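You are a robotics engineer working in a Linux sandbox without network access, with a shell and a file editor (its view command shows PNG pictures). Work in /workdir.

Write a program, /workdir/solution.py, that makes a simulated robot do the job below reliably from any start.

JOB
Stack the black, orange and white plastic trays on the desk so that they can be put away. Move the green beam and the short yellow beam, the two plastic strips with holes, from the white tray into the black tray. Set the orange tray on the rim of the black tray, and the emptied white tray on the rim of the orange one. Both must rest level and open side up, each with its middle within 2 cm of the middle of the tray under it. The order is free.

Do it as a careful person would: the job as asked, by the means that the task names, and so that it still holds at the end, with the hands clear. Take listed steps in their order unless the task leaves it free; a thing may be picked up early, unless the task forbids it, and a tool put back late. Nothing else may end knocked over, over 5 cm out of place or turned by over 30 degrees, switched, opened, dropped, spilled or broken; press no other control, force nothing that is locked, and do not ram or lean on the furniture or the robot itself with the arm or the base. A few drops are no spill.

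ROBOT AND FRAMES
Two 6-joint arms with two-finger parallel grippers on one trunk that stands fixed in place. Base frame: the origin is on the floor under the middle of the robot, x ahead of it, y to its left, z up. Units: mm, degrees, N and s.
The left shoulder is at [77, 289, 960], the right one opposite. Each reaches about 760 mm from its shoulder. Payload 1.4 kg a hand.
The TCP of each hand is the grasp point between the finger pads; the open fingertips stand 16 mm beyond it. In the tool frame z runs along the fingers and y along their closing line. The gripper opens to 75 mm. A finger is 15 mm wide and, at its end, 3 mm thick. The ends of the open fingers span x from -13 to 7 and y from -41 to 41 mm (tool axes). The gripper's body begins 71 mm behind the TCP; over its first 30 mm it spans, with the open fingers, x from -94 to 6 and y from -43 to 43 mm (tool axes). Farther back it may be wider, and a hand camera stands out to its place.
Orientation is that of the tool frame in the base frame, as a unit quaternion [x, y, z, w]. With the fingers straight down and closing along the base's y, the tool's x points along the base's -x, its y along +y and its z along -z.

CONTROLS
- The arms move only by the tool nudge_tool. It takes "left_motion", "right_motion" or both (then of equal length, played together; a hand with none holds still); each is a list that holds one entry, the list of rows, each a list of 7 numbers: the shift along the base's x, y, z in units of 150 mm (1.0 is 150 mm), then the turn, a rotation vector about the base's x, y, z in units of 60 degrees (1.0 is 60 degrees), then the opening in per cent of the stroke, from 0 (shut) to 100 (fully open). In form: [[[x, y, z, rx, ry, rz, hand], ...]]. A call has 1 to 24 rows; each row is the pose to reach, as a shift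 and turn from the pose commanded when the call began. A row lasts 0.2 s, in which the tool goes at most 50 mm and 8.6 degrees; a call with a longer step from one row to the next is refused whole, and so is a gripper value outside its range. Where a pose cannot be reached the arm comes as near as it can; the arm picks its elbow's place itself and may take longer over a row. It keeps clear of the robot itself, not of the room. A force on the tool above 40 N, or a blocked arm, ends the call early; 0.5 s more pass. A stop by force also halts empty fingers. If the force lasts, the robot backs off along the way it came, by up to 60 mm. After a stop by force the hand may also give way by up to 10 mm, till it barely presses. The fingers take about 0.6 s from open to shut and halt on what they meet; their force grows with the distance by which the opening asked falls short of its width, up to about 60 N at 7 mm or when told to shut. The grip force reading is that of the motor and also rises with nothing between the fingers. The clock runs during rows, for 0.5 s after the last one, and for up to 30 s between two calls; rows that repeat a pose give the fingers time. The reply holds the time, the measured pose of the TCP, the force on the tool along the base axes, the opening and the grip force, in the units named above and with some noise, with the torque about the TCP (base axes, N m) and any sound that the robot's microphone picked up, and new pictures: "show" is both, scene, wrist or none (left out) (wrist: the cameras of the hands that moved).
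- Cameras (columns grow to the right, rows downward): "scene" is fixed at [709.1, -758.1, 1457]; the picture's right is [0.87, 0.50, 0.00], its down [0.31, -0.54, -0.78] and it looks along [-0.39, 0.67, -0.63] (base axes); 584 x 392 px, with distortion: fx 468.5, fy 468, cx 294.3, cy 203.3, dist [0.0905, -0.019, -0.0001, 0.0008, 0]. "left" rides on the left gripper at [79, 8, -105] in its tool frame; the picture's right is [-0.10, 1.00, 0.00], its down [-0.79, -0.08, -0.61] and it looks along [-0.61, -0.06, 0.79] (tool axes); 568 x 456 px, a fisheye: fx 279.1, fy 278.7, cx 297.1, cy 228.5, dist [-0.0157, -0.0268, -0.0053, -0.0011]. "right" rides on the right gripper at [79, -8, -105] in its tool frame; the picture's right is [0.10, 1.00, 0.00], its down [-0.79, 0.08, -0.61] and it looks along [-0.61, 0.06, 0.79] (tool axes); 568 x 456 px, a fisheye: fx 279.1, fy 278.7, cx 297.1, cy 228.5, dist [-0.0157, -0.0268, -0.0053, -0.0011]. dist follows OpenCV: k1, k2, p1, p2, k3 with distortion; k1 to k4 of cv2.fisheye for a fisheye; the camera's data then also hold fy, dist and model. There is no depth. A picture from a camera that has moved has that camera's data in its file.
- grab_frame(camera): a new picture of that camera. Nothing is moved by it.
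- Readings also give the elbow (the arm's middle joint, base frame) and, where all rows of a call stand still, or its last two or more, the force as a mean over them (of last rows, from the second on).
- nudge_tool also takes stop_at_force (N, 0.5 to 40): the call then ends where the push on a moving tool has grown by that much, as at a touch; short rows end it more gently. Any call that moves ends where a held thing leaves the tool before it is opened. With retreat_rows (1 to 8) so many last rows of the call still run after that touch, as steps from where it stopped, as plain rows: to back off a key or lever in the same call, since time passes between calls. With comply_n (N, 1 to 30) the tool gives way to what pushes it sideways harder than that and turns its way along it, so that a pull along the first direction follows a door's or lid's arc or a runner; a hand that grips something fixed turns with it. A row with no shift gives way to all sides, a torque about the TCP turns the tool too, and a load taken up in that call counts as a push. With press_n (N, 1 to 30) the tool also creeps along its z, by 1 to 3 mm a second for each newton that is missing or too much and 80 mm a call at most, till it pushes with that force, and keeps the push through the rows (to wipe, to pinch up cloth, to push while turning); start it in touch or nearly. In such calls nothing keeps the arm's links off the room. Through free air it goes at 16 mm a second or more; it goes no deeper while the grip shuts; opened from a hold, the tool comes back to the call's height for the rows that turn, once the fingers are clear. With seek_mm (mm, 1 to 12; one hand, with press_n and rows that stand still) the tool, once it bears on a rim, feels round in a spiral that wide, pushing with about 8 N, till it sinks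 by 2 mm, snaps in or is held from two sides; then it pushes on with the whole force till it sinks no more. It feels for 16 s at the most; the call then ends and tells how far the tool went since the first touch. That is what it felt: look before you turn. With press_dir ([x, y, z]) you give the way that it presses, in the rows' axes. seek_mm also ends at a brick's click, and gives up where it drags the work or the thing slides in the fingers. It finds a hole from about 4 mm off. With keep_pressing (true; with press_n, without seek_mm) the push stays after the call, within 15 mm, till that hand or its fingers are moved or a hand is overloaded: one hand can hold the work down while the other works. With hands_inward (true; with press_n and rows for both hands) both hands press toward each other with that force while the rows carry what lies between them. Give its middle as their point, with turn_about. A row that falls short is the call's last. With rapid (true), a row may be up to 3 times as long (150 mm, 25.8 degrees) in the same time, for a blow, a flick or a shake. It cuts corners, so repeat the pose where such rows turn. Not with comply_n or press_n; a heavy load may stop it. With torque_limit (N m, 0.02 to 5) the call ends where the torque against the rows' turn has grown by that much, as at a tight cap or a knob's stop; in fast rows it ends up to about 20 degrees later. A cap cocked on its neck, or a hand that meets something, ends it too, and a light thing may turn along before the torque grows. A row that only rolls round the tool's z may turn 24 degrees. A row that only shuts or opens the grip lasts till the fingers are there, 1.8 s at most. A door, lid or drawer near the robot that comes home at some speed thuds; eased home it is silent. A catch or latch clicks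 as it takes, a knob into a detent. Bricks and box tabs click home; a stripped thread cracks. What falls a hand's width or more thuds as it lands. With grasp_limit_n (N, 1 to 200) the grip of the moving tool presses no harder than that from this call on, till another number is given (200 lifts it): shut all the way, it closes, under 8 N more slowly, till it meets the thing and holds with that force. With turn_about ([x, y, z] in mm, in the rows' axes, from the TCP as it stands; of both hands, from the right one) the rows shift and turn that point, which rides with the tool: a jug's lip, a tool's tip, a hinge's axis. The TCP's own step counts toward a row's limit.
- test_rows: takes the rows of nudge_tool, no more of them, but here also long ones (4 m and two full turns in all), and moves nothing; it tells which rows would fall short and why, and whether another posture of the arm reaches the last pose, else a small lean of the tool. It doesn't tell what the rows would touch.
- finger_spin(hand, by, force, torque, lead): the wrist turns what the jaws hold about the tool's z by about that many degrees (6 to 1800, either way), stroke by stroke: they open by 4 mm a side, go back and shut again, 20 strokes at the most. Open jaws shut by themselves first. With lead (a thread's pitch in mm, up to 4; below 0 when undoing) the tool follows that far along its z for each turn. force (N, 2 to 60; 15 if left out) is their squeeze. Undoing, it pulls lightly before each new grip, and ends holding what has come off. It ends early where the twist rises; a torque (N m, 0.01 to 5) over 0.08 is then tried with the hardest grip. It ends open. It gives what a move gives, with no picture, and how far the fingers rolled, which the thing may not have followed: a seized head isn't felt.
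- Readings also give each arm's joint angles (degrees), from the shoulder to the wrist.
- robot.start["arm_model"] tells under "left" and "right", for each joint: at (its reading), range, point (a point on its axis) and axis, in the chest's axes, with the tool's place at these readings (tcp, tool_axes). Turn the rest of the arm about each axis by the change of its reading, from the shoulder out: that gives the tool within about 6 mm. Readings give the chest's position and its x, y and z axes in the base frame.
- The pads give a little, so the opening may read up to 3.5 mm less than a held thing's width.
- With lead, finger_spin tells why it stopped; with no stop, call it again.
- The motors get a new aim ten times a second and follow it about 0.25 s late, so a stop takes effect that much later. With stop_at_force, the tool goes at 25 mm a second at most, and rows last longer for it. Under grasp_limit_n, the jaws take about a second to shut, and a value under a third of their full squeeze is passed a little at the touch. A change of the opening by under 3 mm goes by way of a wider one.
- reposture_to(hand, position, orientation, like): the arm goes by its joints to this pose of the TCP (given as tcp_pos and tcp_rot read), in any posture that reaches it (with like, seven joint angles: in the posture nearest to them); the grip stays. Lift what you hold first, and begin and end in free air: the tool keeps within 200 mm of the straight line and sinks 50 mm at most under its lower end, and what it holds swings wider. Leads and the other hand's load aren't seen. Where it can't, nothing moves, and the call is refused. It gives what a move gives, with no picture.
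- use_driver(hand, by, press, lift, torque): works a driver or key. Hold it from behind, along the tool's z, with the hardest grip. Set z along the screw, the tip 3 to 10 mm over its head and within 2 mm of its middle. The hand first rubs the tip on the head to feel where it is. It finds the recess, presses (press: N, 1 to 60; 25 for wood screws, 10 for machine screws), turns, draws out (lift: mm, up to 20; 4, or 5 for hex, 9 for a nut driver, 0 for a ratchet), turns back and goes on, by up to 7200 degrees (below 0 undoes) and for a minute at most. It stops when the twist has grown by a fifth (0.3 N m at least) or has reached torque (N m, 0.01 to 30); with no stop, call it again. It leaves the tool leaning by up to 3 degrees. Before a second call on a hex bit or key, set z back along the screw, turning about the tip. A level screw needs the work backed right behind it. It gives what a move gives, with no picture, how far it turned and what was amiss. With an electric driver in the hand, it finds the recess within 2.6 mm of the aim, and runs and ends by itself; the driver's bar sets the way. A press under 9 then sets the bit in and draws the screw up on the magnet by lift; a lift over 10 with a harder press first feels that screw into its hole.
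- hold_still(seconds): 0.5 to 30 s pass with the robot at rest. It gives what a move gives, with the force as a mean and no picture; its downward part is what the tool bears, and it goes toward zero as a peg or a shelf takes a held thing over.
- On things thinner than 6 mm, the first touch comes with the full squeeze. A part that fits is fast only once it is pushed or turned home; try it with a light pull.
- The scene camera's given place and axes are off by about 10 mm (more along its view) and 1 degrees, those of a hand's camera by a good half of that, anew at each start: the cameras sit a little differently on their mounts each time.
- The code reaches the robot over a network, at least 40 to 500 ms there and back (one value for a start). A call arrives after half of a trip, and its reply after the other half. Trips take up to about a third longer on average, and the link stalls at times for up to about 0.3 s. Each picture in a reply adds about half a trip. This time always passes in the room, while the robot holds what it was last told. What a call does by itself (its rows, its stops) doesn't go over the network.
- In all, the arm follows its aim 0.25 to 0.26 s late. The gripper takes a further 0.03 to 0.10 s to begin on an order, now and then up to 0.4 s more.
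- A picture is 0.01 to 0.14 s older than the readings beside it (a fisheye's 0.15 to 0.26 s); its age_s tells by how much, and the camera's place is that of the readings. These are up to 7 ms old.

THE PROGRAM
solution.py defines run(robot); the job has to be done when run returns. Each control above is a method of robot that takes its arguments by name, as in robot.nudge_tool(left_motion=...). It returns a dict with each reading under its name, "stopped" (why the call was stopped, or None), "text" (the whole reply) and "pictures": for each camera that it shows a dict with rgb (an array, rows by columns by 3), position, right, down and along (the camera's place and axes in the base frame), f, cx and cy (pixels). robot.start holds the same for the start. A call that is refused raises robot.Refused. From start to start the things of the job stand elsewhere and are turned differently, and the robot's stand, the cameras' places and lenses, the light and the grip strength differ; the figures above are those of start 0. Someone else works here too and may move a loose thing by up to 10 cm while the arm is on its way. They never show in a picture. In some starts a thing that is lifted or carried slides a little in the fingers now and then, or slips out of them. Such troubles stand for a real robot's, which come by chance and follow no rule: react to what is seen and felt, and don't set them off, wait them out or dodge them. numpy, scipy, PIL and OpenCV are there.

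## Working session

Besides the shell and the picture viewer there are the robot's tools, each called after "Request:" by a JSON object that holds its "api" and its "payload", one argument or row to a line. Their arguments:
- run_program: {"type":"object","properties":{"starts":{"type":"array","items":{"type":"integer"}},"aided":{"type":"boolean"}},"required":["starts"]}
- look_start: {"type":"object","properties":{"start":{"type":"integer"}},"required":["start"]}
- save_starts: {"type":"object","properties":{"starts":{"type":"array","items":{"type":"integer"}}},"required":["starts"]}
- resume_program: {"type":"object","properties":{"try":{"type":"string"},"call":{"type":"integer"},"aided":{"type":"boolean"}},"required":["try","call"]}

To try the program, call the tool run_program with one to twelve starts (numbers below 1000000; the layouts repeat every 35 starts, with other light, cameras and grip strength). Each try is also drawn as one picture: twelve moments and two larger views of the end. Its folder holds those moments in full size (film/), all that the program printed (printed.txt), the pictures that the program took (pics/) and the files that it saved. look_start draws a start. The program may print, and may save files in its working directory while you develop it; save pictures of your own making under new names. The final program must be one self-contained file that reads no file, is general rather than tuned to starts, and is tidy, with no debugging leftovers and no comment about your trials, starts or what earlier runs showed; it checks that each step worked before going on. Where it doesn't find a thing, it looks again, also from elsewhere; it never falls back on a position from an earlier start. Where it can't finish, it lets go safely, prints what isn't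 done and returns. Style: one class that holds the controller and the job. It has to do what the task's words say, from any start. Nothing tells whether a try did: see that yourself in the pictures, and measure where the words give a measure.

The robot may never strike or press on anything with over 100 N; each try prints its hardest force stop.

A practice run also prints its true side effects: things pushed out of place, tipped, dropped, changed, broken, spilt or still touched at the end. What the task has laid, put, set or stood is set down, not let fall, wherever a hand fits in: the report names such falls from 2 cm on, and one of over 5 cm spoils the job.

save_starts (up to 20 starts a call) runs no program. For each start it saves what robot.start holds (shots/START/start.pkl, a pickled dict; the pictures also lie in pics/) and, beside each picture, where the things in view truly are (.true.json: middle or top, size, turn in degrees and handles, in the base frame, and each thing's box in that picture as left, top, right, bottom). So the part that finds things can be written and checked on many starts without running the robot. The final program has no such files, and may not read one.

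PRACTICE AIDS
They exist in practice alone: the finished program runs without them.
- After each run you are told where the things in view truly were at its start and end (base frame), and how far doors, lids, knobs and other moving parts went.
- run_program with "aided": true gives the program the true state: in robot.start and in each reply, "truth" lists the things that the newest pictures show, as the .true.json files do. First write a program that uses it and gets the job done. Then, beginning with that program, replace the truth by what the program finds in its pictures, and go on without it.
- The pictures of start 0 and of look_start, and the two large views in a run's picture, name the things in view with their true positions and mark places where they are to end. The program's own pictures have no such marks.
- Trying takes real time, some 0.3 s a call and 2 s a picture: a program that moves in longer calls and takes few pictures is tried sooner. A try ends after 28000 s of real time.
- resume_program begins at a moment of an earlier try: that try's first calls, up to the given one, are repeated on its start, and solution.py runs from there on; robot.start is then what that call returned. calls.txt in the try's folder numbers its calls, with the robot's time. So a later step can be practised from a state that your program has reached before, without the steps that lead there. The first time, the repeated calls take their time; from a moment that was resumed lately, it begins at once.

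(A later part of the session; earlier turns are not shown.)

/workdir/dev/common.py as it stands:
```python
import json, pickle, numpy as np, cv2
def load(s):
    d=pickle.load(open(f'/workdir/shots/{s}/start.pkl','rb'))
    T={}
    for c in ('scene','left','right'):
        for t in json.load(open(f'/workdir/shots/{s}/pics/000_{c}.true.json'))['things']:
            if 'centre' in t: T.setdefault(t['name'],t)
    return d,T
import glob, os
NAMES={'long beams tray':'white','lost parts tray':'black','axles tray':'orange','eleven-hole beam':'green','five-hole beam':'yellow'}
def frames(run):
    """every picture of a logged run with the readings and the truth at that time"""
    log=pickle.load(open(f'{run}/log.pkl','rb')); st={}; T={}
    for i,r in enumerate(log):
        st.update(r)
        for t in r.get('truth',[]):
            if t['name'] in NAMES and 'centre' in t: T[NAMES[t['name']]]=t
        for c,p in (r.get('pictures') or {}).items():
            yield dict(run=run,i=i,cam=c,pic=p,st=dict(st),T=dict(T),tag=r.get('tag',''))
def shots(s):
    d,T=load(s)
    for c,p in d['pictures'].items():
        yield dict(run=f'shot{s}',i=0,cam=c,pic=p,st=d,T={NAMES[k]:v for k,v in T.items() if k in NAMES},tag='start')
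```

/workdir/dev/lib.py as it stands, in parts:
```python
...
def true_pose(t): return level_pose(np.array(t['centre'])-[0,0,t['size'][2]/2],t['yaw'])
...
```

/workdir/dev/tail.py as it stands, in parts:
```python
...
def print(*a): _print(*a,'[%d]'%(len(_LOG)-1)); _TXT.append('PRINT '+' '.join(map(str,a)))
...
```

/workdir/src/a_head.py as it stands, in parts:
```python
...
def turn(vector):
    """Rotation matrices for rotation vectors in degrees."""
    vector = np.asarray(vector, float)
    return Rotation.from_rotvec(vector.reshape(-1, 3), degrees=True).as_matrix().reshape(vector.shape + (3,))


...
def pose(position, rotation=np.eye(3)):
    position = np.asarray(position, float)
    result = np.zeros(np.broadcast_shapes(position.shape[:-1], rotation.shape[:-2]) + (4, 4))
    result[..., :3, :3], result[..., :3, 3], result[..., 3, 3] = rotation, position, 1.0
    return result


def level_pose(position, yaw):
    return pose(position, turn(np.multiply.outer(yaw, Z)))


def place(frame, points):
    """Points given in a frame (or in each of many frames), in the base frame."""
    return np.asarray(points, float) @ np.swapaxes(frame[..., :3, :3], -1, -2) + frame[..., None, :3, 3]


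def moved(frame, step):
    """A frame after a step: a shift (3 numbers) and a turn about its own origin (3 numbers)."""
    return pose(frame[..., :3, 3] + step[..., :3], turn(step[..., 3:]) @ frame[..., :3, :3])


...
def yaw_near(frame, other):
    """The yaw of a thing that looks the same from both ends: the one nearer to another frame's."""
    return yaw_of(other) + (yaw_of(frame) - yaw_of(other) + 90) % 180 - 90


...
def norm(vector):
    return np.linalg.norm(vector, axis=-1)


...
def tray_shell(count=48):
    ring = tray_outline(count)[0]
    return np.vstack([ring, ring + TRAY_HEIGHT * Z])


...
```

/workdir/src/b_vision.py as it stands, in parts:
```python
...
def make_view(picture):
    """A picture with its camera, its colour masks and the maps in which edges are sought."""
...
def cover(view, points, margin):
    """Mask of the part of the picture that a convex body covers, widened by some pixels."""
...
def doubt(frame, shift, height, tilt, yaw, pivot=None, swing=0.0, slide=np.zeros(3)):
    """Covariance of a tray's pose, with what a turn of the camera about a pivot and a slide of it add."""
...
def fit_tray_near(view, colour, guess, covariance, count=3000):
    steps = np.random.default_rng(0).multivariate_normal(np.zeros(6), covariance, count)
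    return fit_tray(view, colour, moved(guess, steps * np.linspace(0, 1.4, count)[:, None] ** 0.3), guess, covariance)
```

```bash
cd /workdir && sed -n 140,300p src/d0_class.py
```

```text
            change = ends[1] - ends[0]
            count = int(max(norm(change[:3]) / 26, norm(change[3:]) / 5.2) / pace) + 2
            shares = np.arange(1, count + 1) / count
            for at in ends[0] + np.outer(shares - 0.08 * np.sin(2 * np.pi * shares), change):
                rotation = pointing(*at[3:])
                path.append(pose(at[:3] - rotation @ pivot, rotation))
        joints = np.clip(joints_for(arm, self.as_read(hand, np.array(path)))[0], *(arm.limits + [2, -2]).T)
        lead = joints_for(arm, arm.command)[0] - joints[0]
        aims = []
        for before, after in zip(joints, joints[1:]):
            lead = np.clip(lead + 8 * (after - before), *arm.lag)
            aims.append(after + lead)
        self.play(hand, arm_chain(arm, np.array(aims + aims[-1:]))[0])
        if not touching:
            self.check_arrival(hand, joints[-1], lead)

    def check_arrival(self, hand, joints, lead):
        """Learn the joints' friction from a small miss of these angles; give up the step at a large one."""
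        arm = self.arms[hand]
        reached = joints_for(arm, arm.reading)[0]
        if norm(arm_chain(arm, joints)[0][:3, 3] - arm.reading[:3, 3]) > 22:
            if not arm.load and self.tool(hand)[2, 3] > self.top():    # in free air: a stop has changed the command
                arm.command = arm_chain(arm, reached + lead)[0]
            raise RuntimeError(f"the {hand} arm has stopped short")
        if np.abs(joints - reached).max() < 2.5:
            lag = arm.lag + np.clip(joints - reached, -1, 1) * (0.4 * (lead == arm.lag) + 0.15)
            arm.lag = np.sort(np.clip(lag, JOINT_LAG - 1.2, JOINT_LAG + 1.2), 0)

    def set_opening(self, hand, opening):
        arm = self.arms[hand]
        arm.opening = opening
        self.play(hand, [arm.command] * 2)

    def rise(self, hand):
        """Draw the hand straight up, clear of everything on the desk."""
        lacking = self.top() + 40 - self.tool(hand)[2, 3]
        if lacking > 10:
            self.move(hand, raised(self.tool(hand), lacking), pace=0.7)

    def travel(self, hand, goal, opening=STROKE, polite=True):
        """Take the empty hand to a pose, over the top of everything on the desk."""
        self.rise(hand)
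        if polite:
            self.make_way(hand, goal)
        self.arms[hand].opening = opening
        lacking = self.top() + 40 - goal[2, 3]
        self.move(hand, *([raised(goal, lacking)] if lacking > 15 else []), goal)

    def make_way(self, hand, goal):
        """Send the other arm aside if it stands where this one is going."""
        if not self.arms[OTHER[hand]].load and self.room_on_way(hand, goal) < 0.8 * ARM_GAP:
            self.park(OTHER[hand])

    def park(self, hand):
        """Take the hand aside; near the other arm, it first backs straight off to its own side."""
        if norm(self.tool(hand)[:3, 3] - PARKED[hand][:3, 3]) > 40:
            self.rise(hand)
            if self.room_on_way(hand, PARKED[hand]) < ARM_GAP:
                self.move(hand, pose(90 * np.sign(PARKED[hand][1, 3]) * Y) @ self.tool(hand))
            self.travel(hand, PARKED[hand], polite=False)

    def room_on_way(self, hand, goal):
        """How near an arm comes to the other on its way to a pose."""
        return self.gap_to(self.swept(hand, [self.tool(hand), goal]), OTHER[hand], self.tool(OTHER[hand]))

    def swept(self, hand, tools):
        """Balls that enclose an arm on its way through these poses."""
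        middles, radii = arm_balls(self.arms[hand], np.array(tools))
        middles = np.concatenate([np.linspace(a, b, 4) for a, b in zip(middles, middles[1:])] + [middles[-1:]])
        return middles.reshape(-1, 3), np.tile(radii, len(middles))

    def gap_to(self, balls, hand, tools):
        middles, radii = arm_balls(self.arms[hand], tools)
        return (norm(middles[..., None, :] - balls[0]) - radii[:, None] - balls[1]).min((-1, -2))

    # ------------------------------------------------------------ looking

    def calibrate(self, hand, view):
        """Find the camera's true seat on the hand from where it sees the fingers."""
        arm = self.arms[hand]
        arm.finger_looks.append((view, view.camera @ np.linalg.inv(arm.stated_mount), arm.width))
        arm.mount = pose(mount_error(arm.finger_looks)) @ arm.stated_mount
        arm.outlook = SimpleNamespace(**{**vars(view), "camera": arm.mount})
        for part in hand_parts(STROKE):
            arm.outlook.hidden = arm.outlook.hidden | cover(arm.outlook, part, 10)

    def look(self, camera):
        """A new view, with its camera's pose corrected and the robot's hands masked."""
        view = make_view(self.robot.grab_frame(camera=camera)["pictures"][camera])
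        view.hand = camera if camera in HANDS else None
        if view.hand:
            arm = self.arms[camera]
            arm.reading = view.camera @ np.linalg.inv(arm.stated_mount)
            if arm.width > 30 and len(arm.finger_looks) < 3:
                self.calibrate(camera, SimpleNamespace(**vars(view)))
            view.camera = self.tool(camera) @ arm.mount
        for hand, arm in self.arms.items():
            for part in hand_parts(arm.width):
                view.hidden = view.hidden | cover(view, place(self.tool(hand), part), 3 if hand == camera else 6)
        return view

    def behind(self, view, colour, guess, held=None):
        """The view with what the trays on top of this one cover masked."""
        masked = SimpleNamespace(**vars(view))
        for tray in [tray for other, tray in self.trays.items() if other != colour] + ([] if held is None else [held]):
            if tray[2, 3] > guess[2, 3] + 8:
                masked.hidden = masked.hidden | cover(view, place(tray, tray_shell()), 3)
        return masked

    def sight(self, view, colour, guess, doubts, held=None):
        """Fit a tray near a guess, with ever wider doubts; a wider one has to fit clearly better. None if none fits."""
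        masked, best = self.behind(view, colour, guess, held), None
        for covariance in doubts:
            fit = fit_tray_near(masked, colour, guess, covariance)
            if fit and fit.in_view > 0.25 and fit.score > (best.score + 0.06 if best else FAIR_FIT[colour]):
                best = fit
            if best and best.score > GOOD_FIT[colour] + 0.1:
                break
        return best

    def register(self, view, colour, anew=False, held=None):
        """Find a tray in a hand's view and, as it stands level, the error of that hand's reading.

        Its place is noted if it has moved or is to be measured anew. Returns whether it was found."""
        arm, guess = self.arms[view.hand], self.trays[colour]
        pivot, swing = self.tool(view.hand)[:3, 3], 2.2 if arm.known else 3.5
        doubts = [doubt(guess, 10, 6, 0.1, 2, pivot, swing), doubt(guess, 50, 6, 0.1, 8, pivot, swing)]
        if anew and colour in self.last_seen:
            doubts.append(doubt(guess, 25, 20, 10, 15))
        fit = self.sight(view, colour, guess, doubts, held)
        if not fit:
            return False
        if tilt_of(fit.pose) > LEANING and colour in self.last_seen:
            self.set_tray(colour, fit.pose)
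            return True
        rotation = turn(np.degrees(np.cross(fit.pose[:3, 2], Z)))
        left = yaw_of(guess) - yaw_near(pose(pivot, rotation) @ fit.pose, guess)
        stayed = norm(fit.pose[:2, 3] - guess[:2, 3]) < 32 and abs(left) < 9
        if stayed:
            rotation = turn(left * (0.4 if arm.known else 1.0) * Z) @ rotation
        mend = pose(pivot - rotation @ pivot, rotation)
        found = mend @ fit.pose
        shift = np.r_[guess[:2, 3], self.seat_height(colour, found[:3, 3])] - found[:3, 3]
        if anew or not stayed:
            shift[:2] = -arm.shift[:2] if anew else 0
        arm.twist = arm.reading[:3, :3].T @ rotation @ arm.reading[:3, :3] @ arm.twist
        arm.shift, arm.known = arm.shift + shift, True
        view.camera = pose(shift) @ mend @ view.camera
        self.set_tray(colour, level_pose(found[:3, 3] + shift, yaw_near(found, guess)), alone=not stayed)
        return True

    def refit(self, view, colour, shift, held=None):
        """The pose of a level tray in a view whose camera is known well; None if it is not seen there."""
        guess = self.trays[colour]
        fit = self.sight(view, colour, guess, [doubt(guess, shift, 1.5, 0.7, 2), doubt(guess, 45, 1.5, 0.7, 8)], held)
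        if fit and (fit.score > GOOD_FIT[colour] or norm(fit.pose[:2, 3] - guess[:2, 3]) < 3 * shift):
            return level_pose([*fit.pose[:2, 3], guess[2, 3]], yaw_near(fit.pose, guess))
        return None

    def follow(self, view, colour, held=None):
        """Note it if a watched tray has shifted; give up the step if its place is in view and it is not there."""
```

```bash
cd /workdir/dev && cat drop.py; cat cls.py; cat tr.py; cat show.py; python3 tr.py 020_start6 80 112 | cut -c1-220 | head -120
```

```text
# ---- development only: open the fingers for a moment during a carry
import os as _os
_R=np.random.default_rng(int.from_bytes(_os.urandom(4),'little')); _DONE=set(); _ME=[]
_init=TrayStacker.__init__
def _i(s,r): _ME.append(s); _init(s,r)
TrayStacker.__init__=_i
def _meddle(k):
    (key,(rows,)),=k.items(); arm=_ME[0].arms[key.split('_')[0]]
    if arm.load and arm.load.colour in _WHAT and arm.load.colour not in _DONE and 8<len(rows)<20 and np.hypot(*rows[-1][:2])>0.5:
        _DONE.add(arm.load.colour); i=int(_R.uniform(*_WHEN)*(len(rows)-1))
        op=25 if arm.load.colour in TRAYS else 22
        rows=rows[:i]+[r[:6]+[op] for r in [rows[i]]*2+rows[i+1:]]
        up=[rows[-1][:2]+[rows[-1][2]+0.25]+rows[-1][3:6]]
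        rows+=[up[0]+[op],up[0]+[op],up[0]+[0],up[0]+[0],rows[-1][:6]+[0]][:4]; arm.command=raised(arm.command,0); _UP.append(arm)
        note('FORCED DROP',arm.load.colour,i,len(rows)); return {key:[rows]}
    return k
_cg=TrayStacker.check_grip; _UP=[]
def _c(s,h,b):
    if _UP: a=_UP.pop(); a.command=raised(a.command,37.5)
    _cg(s,h,b)
TrayStacker.check_grip=_c
from lib import *
def note(*a): pass
exec(compile(''.join(open(f'/workdir/src/{f}.py').read() for f in ('d0_class','d_plan','e_job')),'cls','exec'))
class Fake:
    def __init__(s,d): s.start=d
def stacker(n,truth=True):
    d,T=load(n); S=TrayStacker(Fake(d)); T={NAMES.get(k,k):v for k,v in T.items()}
    if truth:
        S.trays={c:true_pose(T[c]) for c in TRAYS}; S.beams={c:true_pose(T[c]) for c in BEAM_LENGTH if c in T}
        S.ball=np.array(T['red ball']['centre'],float) if 'red ball' in T else None
    return S,d,T
"""tr.py run from to: trace lines with the truth's changes"""
import sys,glob,pickle,re,numpy as np
from common import NAMES
run=sorted(glob.glob(f'/workdir/runs/{sys.argv[1]}'+('' if 'start' in sys.argv[1] else '*')))[-1]
a,b=(int(sys.argv[2]),int(sys.argv[3])) if len(sys.argv)>3 else (0,9999)
skip=sys.argv[4] if len(sys.argv)>4 else None
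log=pickle.load(open(run+'/log.pkl','rb')); T={}; ch={}
for i,r in enumerate(log):
    for t in r.get('truth',[]):
        if t['name'] in NAMES and 'centre' in t:
            n=NAMES[t['name']]; v=np.r_[t['centre'],t['yaw']]
            if n in T and np.abs(T[n]-v).max()>1.5: ch.setdefault(i,[]).append('%s->%s'%(n,np.round(v).astype(int).tolist())); T[n]=v
            T.setdefault(n,v)
n=0
for l in open(run+'/trace.txt'):
    m=re.match(r'\[(\d+)\]',l)
    if m: n=int(m.group(1))
    if a<=n<=b and not (skip and re.search(skip,l)):
        print(re.sub(r' +',' ',l.rstrip())[:130]+(' TRUE '+' '.join(ch[n]) if m and n in ch else ''))
"""show.py run call call ... run call ...: the pictures of runs with the fits drawn"""
from lib import *
ims=[]
for a in sys.argv[1:]:
    if 'start' in a: run=a; log=pickle.load(open(f'/workdir/runs/{a}/log.pkl','rb')); continue
    i=int(a); r=log[i]
    for c,p in (r.get('pictures') or {}).items():
        v=make_view(p); im=np.ascontiguousarray(p['rgb'][:,:,::-1]); txt=f'{run[-7:]} {i} {c}'
        for col,P,cam,sc,hid in r.get('fits',[]):
            v.camera=cam; draw(im,v,P,{'white':(255,0,255),'black':(0,255,0),'orange':(255,255,0)}[col]); txt+=' %s%.2f'%(col[0],sc)
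        cv2.putText(im,txt,(5,20),0,0.6,(0,255,255),2); ims.append(im)
n=len(ims); mont(ims[:12],'/workdir/dev/m0.png',1 if n==1 else 2 if n in(2,4) else 3,(568,456) if n<5 else (480,385))
[80] t=212.1 right rows=10 p=[517.1, -134.1, 829.2] F=[-1.9, -0.7, 1.6] w=35.9
 miss [ 1.1 0.8 1.9 0.2 -0.2 -0.1] ang [ 0.5 27.7 0. ]
 viewpoint [580.4 203. 979.4] 2.44
[81] t=216.6 left rows=14 p=[578.4, 202.4, 976.8] F=[-9.4, 1.2, -4.0] w=75.4
 miss [ 0.8 0.6 1.6 -0.2 -0. 0.1] ang [-44.5 40.5 0. ]
[82] look left
 fit orange 0.67 0.99 [579. 13.6 781.8 85.7] tilt 0.2 [0.8 1.6 1.2 0.4 0.6 0.4]
 register orange True [574.9 20.9 780. 86. ] twist [-1.3 0.3 -0.3] shift [-3.4 6.7 -0.3]
[83] look right
 fit white 0.61 0.87 [ 533.4 -220.7 740.5 90.5] tilt 1.6 [0.5 0.3 0.6 0.4 0.4 0.3]
 fit white 0.61 0.87 [ 533.4 -220.7 740.5 90.5] tilt 1.6 [0.5 0.3 0.6 0.4 0.4 0.3]
 register white True [ 530.6 -226.9 740. 90.5] twist [-1.3 3.4 -1.9] shift [-0.5 -5.2 -2.6]
[84] t=222.6 right rows=9 p=[519.2, -127.4, 772.9] F=[0.4, -0.6, 1.2] w=35.9
 miss [-0.6 -0.7 0.7 0.1 0. -0.1] ang [ 0.5 27.7 0. ]
[85] t=223.8 right rows=2 p=[518.4, -127.8, 772.4] F=[0.9, 0.0, 1.3] w=2.4 TRUE white->[528, -229, 760, -90]
[86] t=226.3 right rows=9 p=[517.0, -128.3, 877.8] F=[1.1, 0.6, -3.6] w=2.4 TRUE white->[526, -228, 862, -91]
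 miss [ 1.4 0.5 3.8 -0. -0.7 0.1] ang [ 0.4 27.7 -0.3]
 FORCED DROP white 16 24
[87] t=231.9 right rows=24 p=[482.6, 31.4, 920.2] F=[-5.8, -3.8, -2.8] w=0.0 TRUE white->[571, 2, 840, -19]
PRINT the white tray has slipped out of the fingers
[88] t=233.8 left rows=6 p=[580.2, 290.7, 977.0] F=[-5.8, -1.8, -1.9] w=75.4
 miss [-1.3 1.5 0.2 -0.2 -0. 0.2] ang [-44.6 40.2 0.2]
[89] t=237.2 left rows=14 p=[335.2, 344.5, 931.5] F=[3.4, -0.3, 1.5] w=75.4
 miss [-1.8 -1.2 -1.2 0.2 0.1 -0.3] ang [ 0. 10. 0.]
[90] t=242.1 right rows=21 p=[329.4, -345.1, 934.4] F=[3.2, -0.1, 0.7] w=75.0
 miss [ 1.1 0.3 -1.8 0.3 0.1 -0. ] ang [ 0. 10. 0.]
[91] t=245.2 right rows=12 p=[494.6, -179.5, 915.6] F=[-5.9, -2.1, -1.2] w=75.0
 miss [-1.9 0. -0.5 -0.2 0.4 0.2] ang [50. 8. 0.]
[92] look right
 fit orange None
 fit orange None
 register orange False [574.9 20.9 780. 86. ] twist [-1.3 3.4 -1.9] shift [-0.5 -5.2 -2.6]
 fit black 0.38 0.27 [568.9 10.9 731.9 167.9] tilt 1.7 [1.8 3.2 4.7 1.5 1.3 1.3]
 fit black 0.36 0.27 [568.1 9.5 734.8 168.5] tilt 1.0 [2.2 2.6 4.4 1.8 1.6 1.6]
 register black False [575.1 22. 740. 166.9] twist [-1.3 3.4 -1.9] shift [-0.5 -5.2 -2.6]
 ball [ 571.7 -413.7 766. ]
 fit white 0.53 0.41 [778.9 447.2 742.4 128.3] tilt 0.8 [ 8.6 12. 5.3 1.5 2.2 3.4]
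 fit white 0.71 1.00 [705.8 165.6 756.2 62.3] tilt 24.9 [10.8 11.2 5.3 0.4 2.5 5.3]
 fit white 0.66 0.99 [681.9 42.4 812.8 157.2] tilt 25.0 [7.8 9.7 4.5 0.3 2.9 6.2]
 plan left white orange [-93.8 0. 31. ] [-90. 43. 0.] 5.46
 plan right white orange [-59. 63.8 31. ] [ 0. 46. 0.] 2545.72
[93] t=260.6 left rows=16 p=[615.9, 144.6, 944.4] F=[1.7, 0.2, 1.1] w=75.4
 miss [-0.1 0.1 -2.5 0.7 -0. -0.3] ang [ 4.7 41.2 -0. ]
[94] look left
 fit white 0.09 0.93 [712. 170.5 759.1 62.9] tilt 24.6 [4.3 3. 3.9 1.4 1.6 2.2]
 fit white 0.29 1.00 [880.1 249.7 765. 60.3] tilt 23.1 [9.3 3.9 4. 0.8 1.2 2.9]
 fit white 0.32 1.00 [715.5 202. 804. 40.6] tilt 28.5 [6.2 1.8 2.9 0.7 0.9 2.5]
 register white False [705.8 165.6 756.2 62.3] twist [-1.3 0.3 -0.3] shift [-3.4 6.7 -0.3]
PRINT the white tray is not where it was
[95] t=266.5 left rows=16 p=[331.8, 342.5, 930.3] F=[2.4, 0.7, 1.2] w=75.4
 miss [ 1.6 0.8 -0. 0.2 0.3 0.3] ang [ 0. 10. 0.]
[96] t=269.6 right rows=12 p=[330.3, -344.1, 933.8] F=[3.8, -0.2, 1.2] w=75.0
 miss [ 0.2 -0.7 -1.2 0.2 -0.1 -0.3] ang [ 0. 10. 0.]
[97] t=273.1 left rows=14 p=[578.5, 176.6, 959.6] F=[-7.8, 2.4, -2.9] w=75.4
 miss [-0.1 -0.2 1.2 -0.2 -0.1 -0.1] ang [ 1.5 32.4 -0. ]
[98] look left
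 fit black 0.16 0.00 [575.1 22. 740. 166.9] tilt 0.0 [14.5 13.1 8.6 2.2 2.2 3. ]
 fit black 0.29 0.15 [583. 54.9 739.3 166.1] tilt 0.2 [49.6 12.2 8.5 2.1 2.2 2.9]
 register black False [575.1 22. 740. 166.9] twist [-1.3 0.3 -0.3] shift [-3.4 6.7 -0.3]
 fit orange None
 fit orange 0.11 0.23 [458.7 24.9 778.8 88.3] tilt 0.7 [6.7 6.4 8.5 2.2 2.2 5.8]
 register orange False [574.9 20.9 780. 86. ] twist [-1.3 0.3 -0.3] shift [-3.4 6.7 -0.3]
 ball [ 571.7 -413.7 766. ]
 fit white 0.49 0.88 [ 750.6 -317.2 747.4 1. ] tilt 3.5 [4.1 7.1 3.2 0.9 0.9 2.1]
 fit white 0.65 1.00 [723.9 -93.6 771.4 125.8] tilt 27.8 [6.1 8.3 4.6 0.6 0.5 1.1]
 fit white 0.54 1.00 [701.6 -63.5 792.4 131.1] tilt 25.9 [11.5 11.8 5.1 3.4 1.9 7.7]
 plan left white orange [59. 63.7 31. ] [180. 46. 0.] 4991.21
 plan right white orange [93.8 29. 31. ] [-90. 46. -0.] 1106.81
[99] t=287.2 right rows=17 p=[630.2, -128.7, 971.4] F=[-5.2, -1.6, -0.4] w=75.0
 miss [-0.1 -0.7 -0.1 0.1 0. -0.3] ang [11.9 43.4 0. ]
[100] look right
 fit white 0.38 1.00 [762.6 -94.8 795.3 125.9] tilt 22.3 [3.7 1.9 2.4 0.9 0.6 1.5]
 fit white 0.49 1.00 [856.2 -23.5 778.8 124.3] tilt 25.4 [6. 4. 3. 1.1 0.7 1.9]
 fit white 0.47 1.00 [742.5 -61.7 832.8 122.6] tilt 34.6 [8.4 7.1 3.4 0.6 0.4 0.8]
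 register white True [856.2 -23.5 778.8 124.3] twist [-1.3 3.4 -1.9] shift [-0.5 -5.2 -2.6]
 fit orange None
 fit orange None
 ball [ 571.7 -413.7 766. ]
 plan right white orange [93.8 29. 31. ] [-90. 46. -0.] 5611.37
[101] t=293.9 right rows=12 p=[613.3, -58.2, 856.9] F=[-1.1, 0.2, -0.7] w=36.1 TRUE white->[562, 17, 840, -15]
 miss [219.9 68.8 78.9 0.9 -2.8 0.5] ang [19.6 31.3 26.9]
 viewpoint [552.8 168.1 975.6] 0.99
[102] t=297.9 left rows=12 p=[555.6, 160.3, 975.4] F=[-6.8, -0.2, -1.8] w=75.4
 miss [ 0.6 1. 0.5 -0.2 0.1 0.1] ang [-48.3 39.3 0. ]
[103] look left
 fit orange None
 fit orange None
 register orange False [574.9 20.9 780. 86. ] twist [-1.3 0.3 -0.3] shift [-3.4 6.7 -0.3]
PRINT the orange tray is not where it was
[104] t=301.6 left rows=14 p=[334.0, 342.5, 930.7] F=[3.2, 0.6, 0.5] w=75.4
 miss [-0.6 0.8 -0.4 -0.1 0.1 0. ] ang [ 0. 10. 0.]
[105] t=303.6 right rows=7 p=[586.7, -66.0, 927.4] F=[6.4, 3.0, -0.7] w=36.1
 miss [26.6 8.2 17.2 0.6 -1.6 -0.2] ang [19.1 28.4 26.9]
[106] t=304.9 right rows=3 p=[578.7, -67.9, 951.6] F=[-10.4, -2.6, -0.7] w=36.1
 miss [ 8. 1.9 -7. -0.2 0.4 -0.1] ang [19.3 26.7 26.8]
[107] t=308.9 right rows=17 p=[330.6, -343.2, 931.5] F=[2.6, -0.8, -0.3] w=75.1
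 miss [-0.1 -1.6 1.1 -0.1 0.3 -0.1] ang [ 0. 10. 0.]
[108] t=310.2 right rows=3 p=[327.7, -343.0, 940.3] F=[0.4, 0.4, -2.4] w=75.1
 miss [ 2.9 -0.2 4.3 -0. -0.6 0. ] ang [ 0.1 10.3 0.1]
[109] t=313.9 right rows=15 p=[467.9, -46.8, 975.6] F=[-4.9, -3.6, -2.7] w=75.1
 miss [-0.5 0.1 -0.3 -0.2 0.1 0.1] ang [32.4 19. -0. ]
[110] look right
 fit black None
 fit black None
 register black False [575.1 22. 740. 166.9] twist [-1.3 3.4 -1.9] shift [-0.5 -5.2 -2.6]
 fit white 0.49 0.57 [851.4 -20.2 769.8 124.6] tilt 26.2 [6.6 3.4 3.9 0.9 0.7 1.7]
 fit white 0.51 0.58 [849. -19.9 771.1 125.5] tilt 26.3 [10.6 3.6 5.8 1.7 0.8 3.5]
 register white True [851.4 -20.2 769.8 124.6] twist [-1.3 3.4 -1.9] shift [-0.5 -5.2 -2.6]
 ball [ 571.7 -413.7 766. ]
 fit orange None
 fit orange None
 fit orange None
[111] t=319.1 right rows=15 p=[333.8, -344.8, 932.7] F=[4.2, 0.3, 0.2] w=75.1
 miss [-3.3 0. -0.1 0.1 0.2 -0.2] ang [ 0. 10. 0.]
[112] t=322.8 left rows=15 p=[479.5, 53.6, 945.0] F=[-10.0, 6.6, -3.8] w=75.4
 miss [-1.1 0.1 -0.2 0. -0.2 -0.1] ang [-23.6 19.7 0. ]
```

```bash
cd /workdir/dev && python3 show.py 020_start6 92 94 98 103
```

```text
(no output)
```

View /workdir/dev/m0.png

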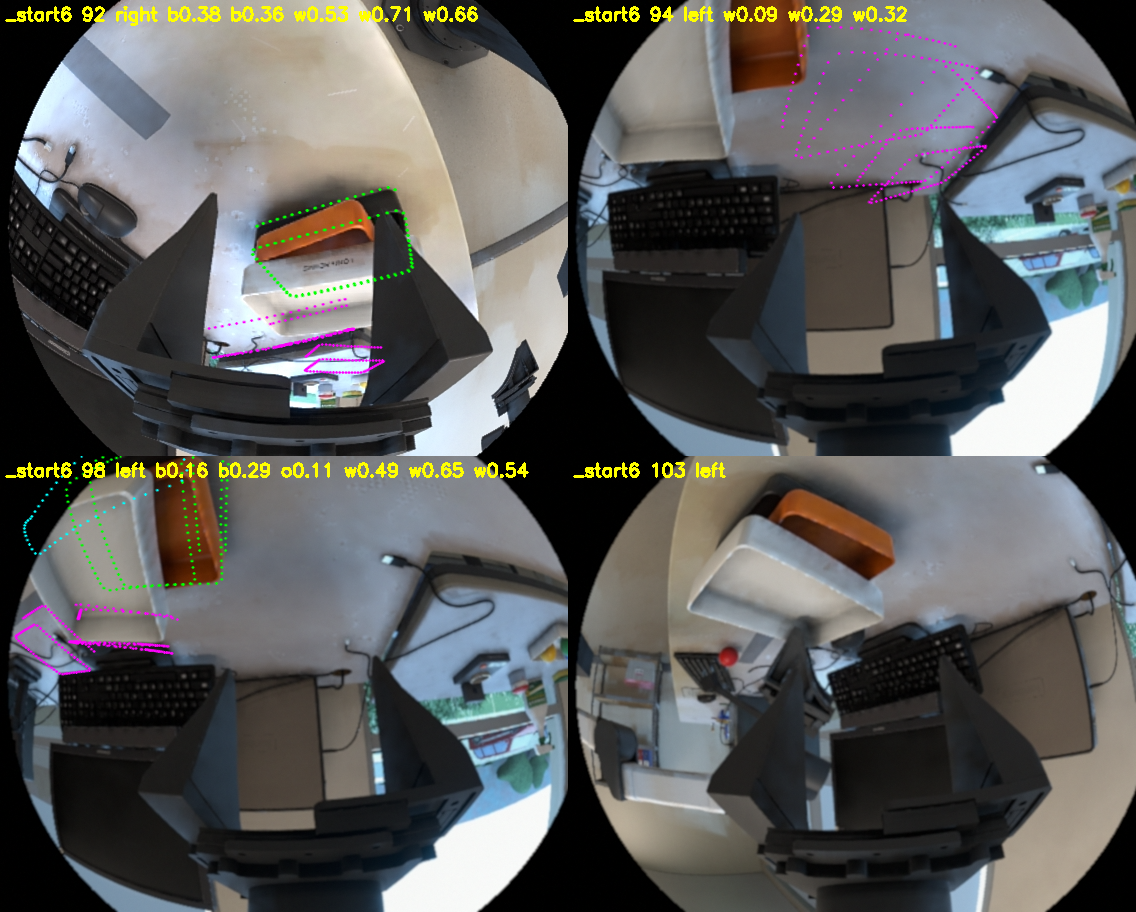

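```bash
cd /workdir/dev && cat t16.py; cat lib.py; cat ed.py; ls ../runs | tail -40; grep -h "plan " ../runs/01[123]*/trace.txt | awk '{print $NF}' | sort -g | awk '{a[NR]=$1} END{for(i=1;i<=10;i++) printf "%s ", a[int(NR*i/10)]; print ""}'
```

```text
import re,glob,numpy as np,sys
A={}
for f in sorted(glob.glob('/workdir/runs/'+sys.argv[1]+'*/trace.txt')):
    for blk in re.split(r'\n(?=\[\d+\])',open(f).read()):
        if ' held ' in blk or ' seat ' in blk:
            F=re.findall(r'fit (\w+) ([\d.]+) ([\d.]+)',blk); up=F[0][0]
            for c in dict.fromkeys(x[0] for x in F):
                b=max((float(x[1]),float(x[2])) for x in F if x[0]==c); A.setdefault((c,'upper' if c==up else 'under'),[]).append(b)
for k,a in A.items(): a=np.array(a); print(k,len(a),'score',np.percentile(a[:,0],[0,5,50]),'in view',np.percentile(a[:,1],[0,5,50]))
import sys; sys.path.insert(0,'/workdir/dev')
from common import *; from mont import mont
import time
for _f in ('a_head','b_vision','c_arm'): exec(compile(open(f'/workdir/src/{_f}.py').read(),_f,'exec'))
np.set_printoptions(precision=1,suppress=True,linewidth=200)
def tool_of(st,h): return pose(st[h+'_tcp_pos'],Rotation.from_quat(st[h+'_tcp_rot']).as_matrix())
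def true_pose(t): return level_pose(np.array(t['centre'])-[0,0,t['size'][2]/2],t['yaw'])
def draw(im,view,T,col=(0,255,0),k=1):
    r=tray_outline(60)[0]
    eye=(np.linalg.inv(T)@view.camera)[:3,3]; n=tray_outline(60)[1]
    P=np.vstack([r+40*Z,r[((eye-r)*n).sum(1)>0]])
    for u in project(view,place(T,P)): cv2.circle(im,tuple(np.int32(((u+.5)*k-.5)*8)),6,col,-1,cv2.LINE_AA,3)
def bgr(view,hid=True):
    im=np.clip(view.rgb[:,:,::-1],0,255).astype(np.uint8).copy()
    if hid: im[view.hidden>0,0]=120
    return im
def views(run):
    F=list(frames(run)); mount={}
    for c in ('left','right'):
        L=[(make_view(f['pic']),tool_of(f['st'],c),f['st'][c+'_grip_width']) for f in F if f['cam']==c and f['st'][c+'_grip_width']>30][:2]
        mount[c]=mount_error(L)
    for f in F:
        c=f['cam']; v=make_view(f['pic']); f['view']=v
        if c!='scene':
            T=f['tool']=tool_of(f['st'],c); v.camera[:3,3]+=T[:3,:3]@mount[c]
            for P in hand_parts(f['st'][c+'_grip_width']): v.hidden|=cover(v,place(T,P),3)
        yield f
def sub(f,a,b):
    f='/workdir/src/'+f; s=open(f).read(); assert s.count(a)==1,(f,a,s.count(a)); open(f,'w').write(s.replace(a,b))
009_start4
009_start6
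009_start7
009_start8
009_start9
010_start11
010_start12
010_start14
010_start15
010_start22
010_start23
010_start3
010_start31
011_start12
011_start31
012_start16
012_start17
012_start18
012_start20
012_start21
012_start22
012_start23
012_start24
013_start20
013_start26
014_start27
014_start28
014_start29
015_start29
015_start30
016_start29
017_start29
017_start33
018_start29
019_start1
019_start2
019_start34
020_start1
020_start4
020_start6
0.22 0.50 1.77 2.61 3.74 5.90 9.04 15.89 145.75 1841.21 
```

```bash
cd /workdir/dev && cat > t17.py <<'EOF'
"""black under orange: how well is its offset measured in the views of the white step?"""
from lib import *
import glob,pickle
rng=np.random.default_rng(0)
for run in sorted(glob.glob('/workdir/runs/01[0123]_*')):
    log=pickle.load(open(run+'/log.pkl','rb')); T={}; out=[]
    for i,r in enumerate(log):
        for t in r.get('truth',[]):
            if t['name'] in NAMES and 'centre' in t: T[NAMES[t['name']]]=t
        F=[f for f in r.get('fits',[]) if f[0]=='orange']
        if not F or 'orange' not in T or T['orange']['centre'][2]<795 or T['orange']['centre'][2]>803: continue
        (c,p),=r['pictures'].items()
        if c=='scene': continue
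        col,P,cam,sc,hid=max(F,key=lambda f:f[3])
        if abs(P[2,3]-780)>14: continue
        v=make_view(p); v.camera=cam; v.hidden=np.unpackbits(hid)[:v.hidden.size].reshape(v.hidden.shape)
        W=T['white']['centre'][2]>830
        # level the view as register does
        rot=turn(np.degrees(np.cross(P[:3,2],Z))); mend=pose(P[:3,3]-rot@P[:3,3],rot); P=mend@P; v.camera=mend@v.camera
        v.hidden=v.hidden|cover(v,place(P,tray_shell()),3)
        To,Tb=true_pose(T['orange']),true_pose(T['black'])
        To=level_pose(To[:3,3],yaw_near(To,P))
        tru=P@np.linalg.inv(To)@Tb
        g=moved(tru,np.r_[rng.normal(0,6,2),0,0,0,rng.normal(0,2)])
        f=fit_tray_near(v,'black',g,doubt(g,8,1.5,0.7,3))
        out.append('%d%s:%s'%(i,'W' if W else '', '%.1f(%.2f,%.2f)'%(norm(f.pose[:2,3]-tru[:2,3]),f.score,f.in_view) if f else None))
    print(run[-11:],' '.join(out))
EOF
python3 t17.py
```

```text
010_start11 63:6.4(0.55,0.49) 65:7.1(0.58,0.51) 67:9.8(0.62,0.50) 69:6.8(0.52,0.53) 71:5.8(0.53,0.52) 73:5.9(0.53,0.51) 75:6.9(0.54,0.50) 77:7.4(0.52,0.54) 102:8.2(0.63,0.49) 106:6.1(0.63,0.49) 108:1.3(0.57,0.41) 111:1.0(0.52,0.25) 119W:2.2(0.43,0.14) 121W:1.2(0.41,0.11) 123W:0.7(0.41,0.11) 128W:3.6(0.39,0.16)
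010_start12 
010_start14 58:4.4(0.55,0.38) 62:1.7(0.55,0.38) 64:0.7(0.56,0.35) 75W:0.6(0.46,0.23) 77W:1.4(0.44,0.20) 79W:1.1(0.43,0.19) 83W:0.7(0.43,0.19)
010_start15 65:1.0(0.51,0.32) 70:0.8(0.50,0.31) 72:1.0(0.50,0.28) 76:0.3(0.50,0.34) 84W:1.8(0.50,0.32) 86W:1.7(0.50,0.32) 88W:2.0(0.49,0.31) 92W:1.2(0.49,0.31)
010_start22 
010_start23 
/010_start3 
010_start31 
011_start12 53:0.6(0.57,0.45) 57:0.5(0.56,0.40) 62:1.5(0.47,0.31) 70W:3.6(0.48,0.31) 72W:3.2(0.47,0.30) 74W:3.1(0.46,0.30) 78W:2.9(0.46,0.30)
011_start31 46:1.5(0.51,0.35) 48:1.3(0.51,0.35) 52:0.4(0.51,0.34) 54:5.2(0.52,0.37) 57:1.4(0.48,0.35) 63W:0.9(0.49,0.35) 65W:1.8(0.51,0.36) 67W:2.0(0.50,0.36) 69W:2.2(0.49,0.35) 73W:1.7(0.50,0.36)
012_start16 55:1.8(0.46,0.32) 60:4.7(0.44,0.30) 62:3.3(0.39,0.30) 65:0.6(0.53,0.35) 73W:1.7(0.53,0.35) 75W:1.6(0.53,0.35) 77W:1.2(0.52,0.35) 81W:1.7(0.52,0.35)
012_start17 59:1.2(0.47,0.34) 63:1.5(0.47,0.34) 65:2.6(0.52,0.27) 68:1.6(0.53,0.33) 76W:3.9(0.53,0.33) 78W:2.9(0.54,0.33) 80W:1.9(0.53,0.33) 85W:1.5(0.54,0.33)
012_start18 63:8.6(0.51,0.48) 67:4.4(0.53,0.49) 69:4.7(0.37,0.19) 72:1.8(0.59,0.41) 80W:2.7(0.57,0.35) 82W:5.6(0.52,0.35) 84W:6.7(0.50,0.31) 86W:3.3(0.46,0.26) 90W:1.8(0.47,0.21)
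012_start20 71:1.7(0.52,0.32) 131:1.9(0.52,0.27) 135:1.5(0.49,0.32) 145W:2.9(0.49,0.31) 147W:3.4(0.48,0.30) 149W:2.7(0.47,0.29) 153W:3.6(0.47,0.29)
012_start21 58:2.2(0.56,0.38) 60:3.4(0.53,0.34) 64:1.9(0.54,0.34) 66:0.4(0.37,0.08) 69:0.2(0.56,0.36) 75W:1.2(0.51,0.29) 77W:1.3(0.50,0.27) 79W:2.5(0.47,0.24) 83W:1.2(0.48,0.24)
012_start22 54:1.3(0.50,0.32) 58:2.2(0.50,0.32) 60:1.3(0.51,0.29) 63:0.9(0.48,0.34) 69W:3.8(0.47,0.33) 71W:0.8(0.49,0.35) 73W:0.4(0.48,0.33) 77W:0.6(0.47,0.33)
012_start23 49:0.9(0.52,0.33) 55:1.3(0.54,0.32) 59:0.3(0.53,0.33) 61:0.9(0.54,0.34) 64:0.9(0.49,0.35) 70W:2.7(0.49,0.33) 72W:2.5(0.47,0.32) 74W:2.5(0.47,0.31) 78W:2.4(0.47,0.31)
012_start24 56:0.1(0.50,0.33) 60:1.4(0.50,0.33) 62:0.9(0.53,0.28) 65:3.4(0.56,0.33) 71W:5.4(0.52,0.26) 73W:4.6(0.49,0.24) 75W:4.8(0.46,0.20) 79W:4.4(0.45,0.19)
013_start20 68:0.9(0.45,0.32) 74:0.3(0.47,0.34) 76:11.6(0.49,0.27) 79:1.1(0.53,0.31) 89W:1.3(0.53,0.31) 91W:1.2(0.49,0.26) 93W:1.6(0.48,0.25) 98W:0.3(0.49,0.25)
013_start26 59:1.4(0.53,0.36) 64:1.1(0.52,0.36) 66:1.4(0.47,0.18) 69:1.4(0.49,0.36) 75W:1.7(0.46,0.34) 77W:2.0(0.46,0.32) 79W:1.7(0.45,0.32) 84W:2.7(0.45,0.32)
```

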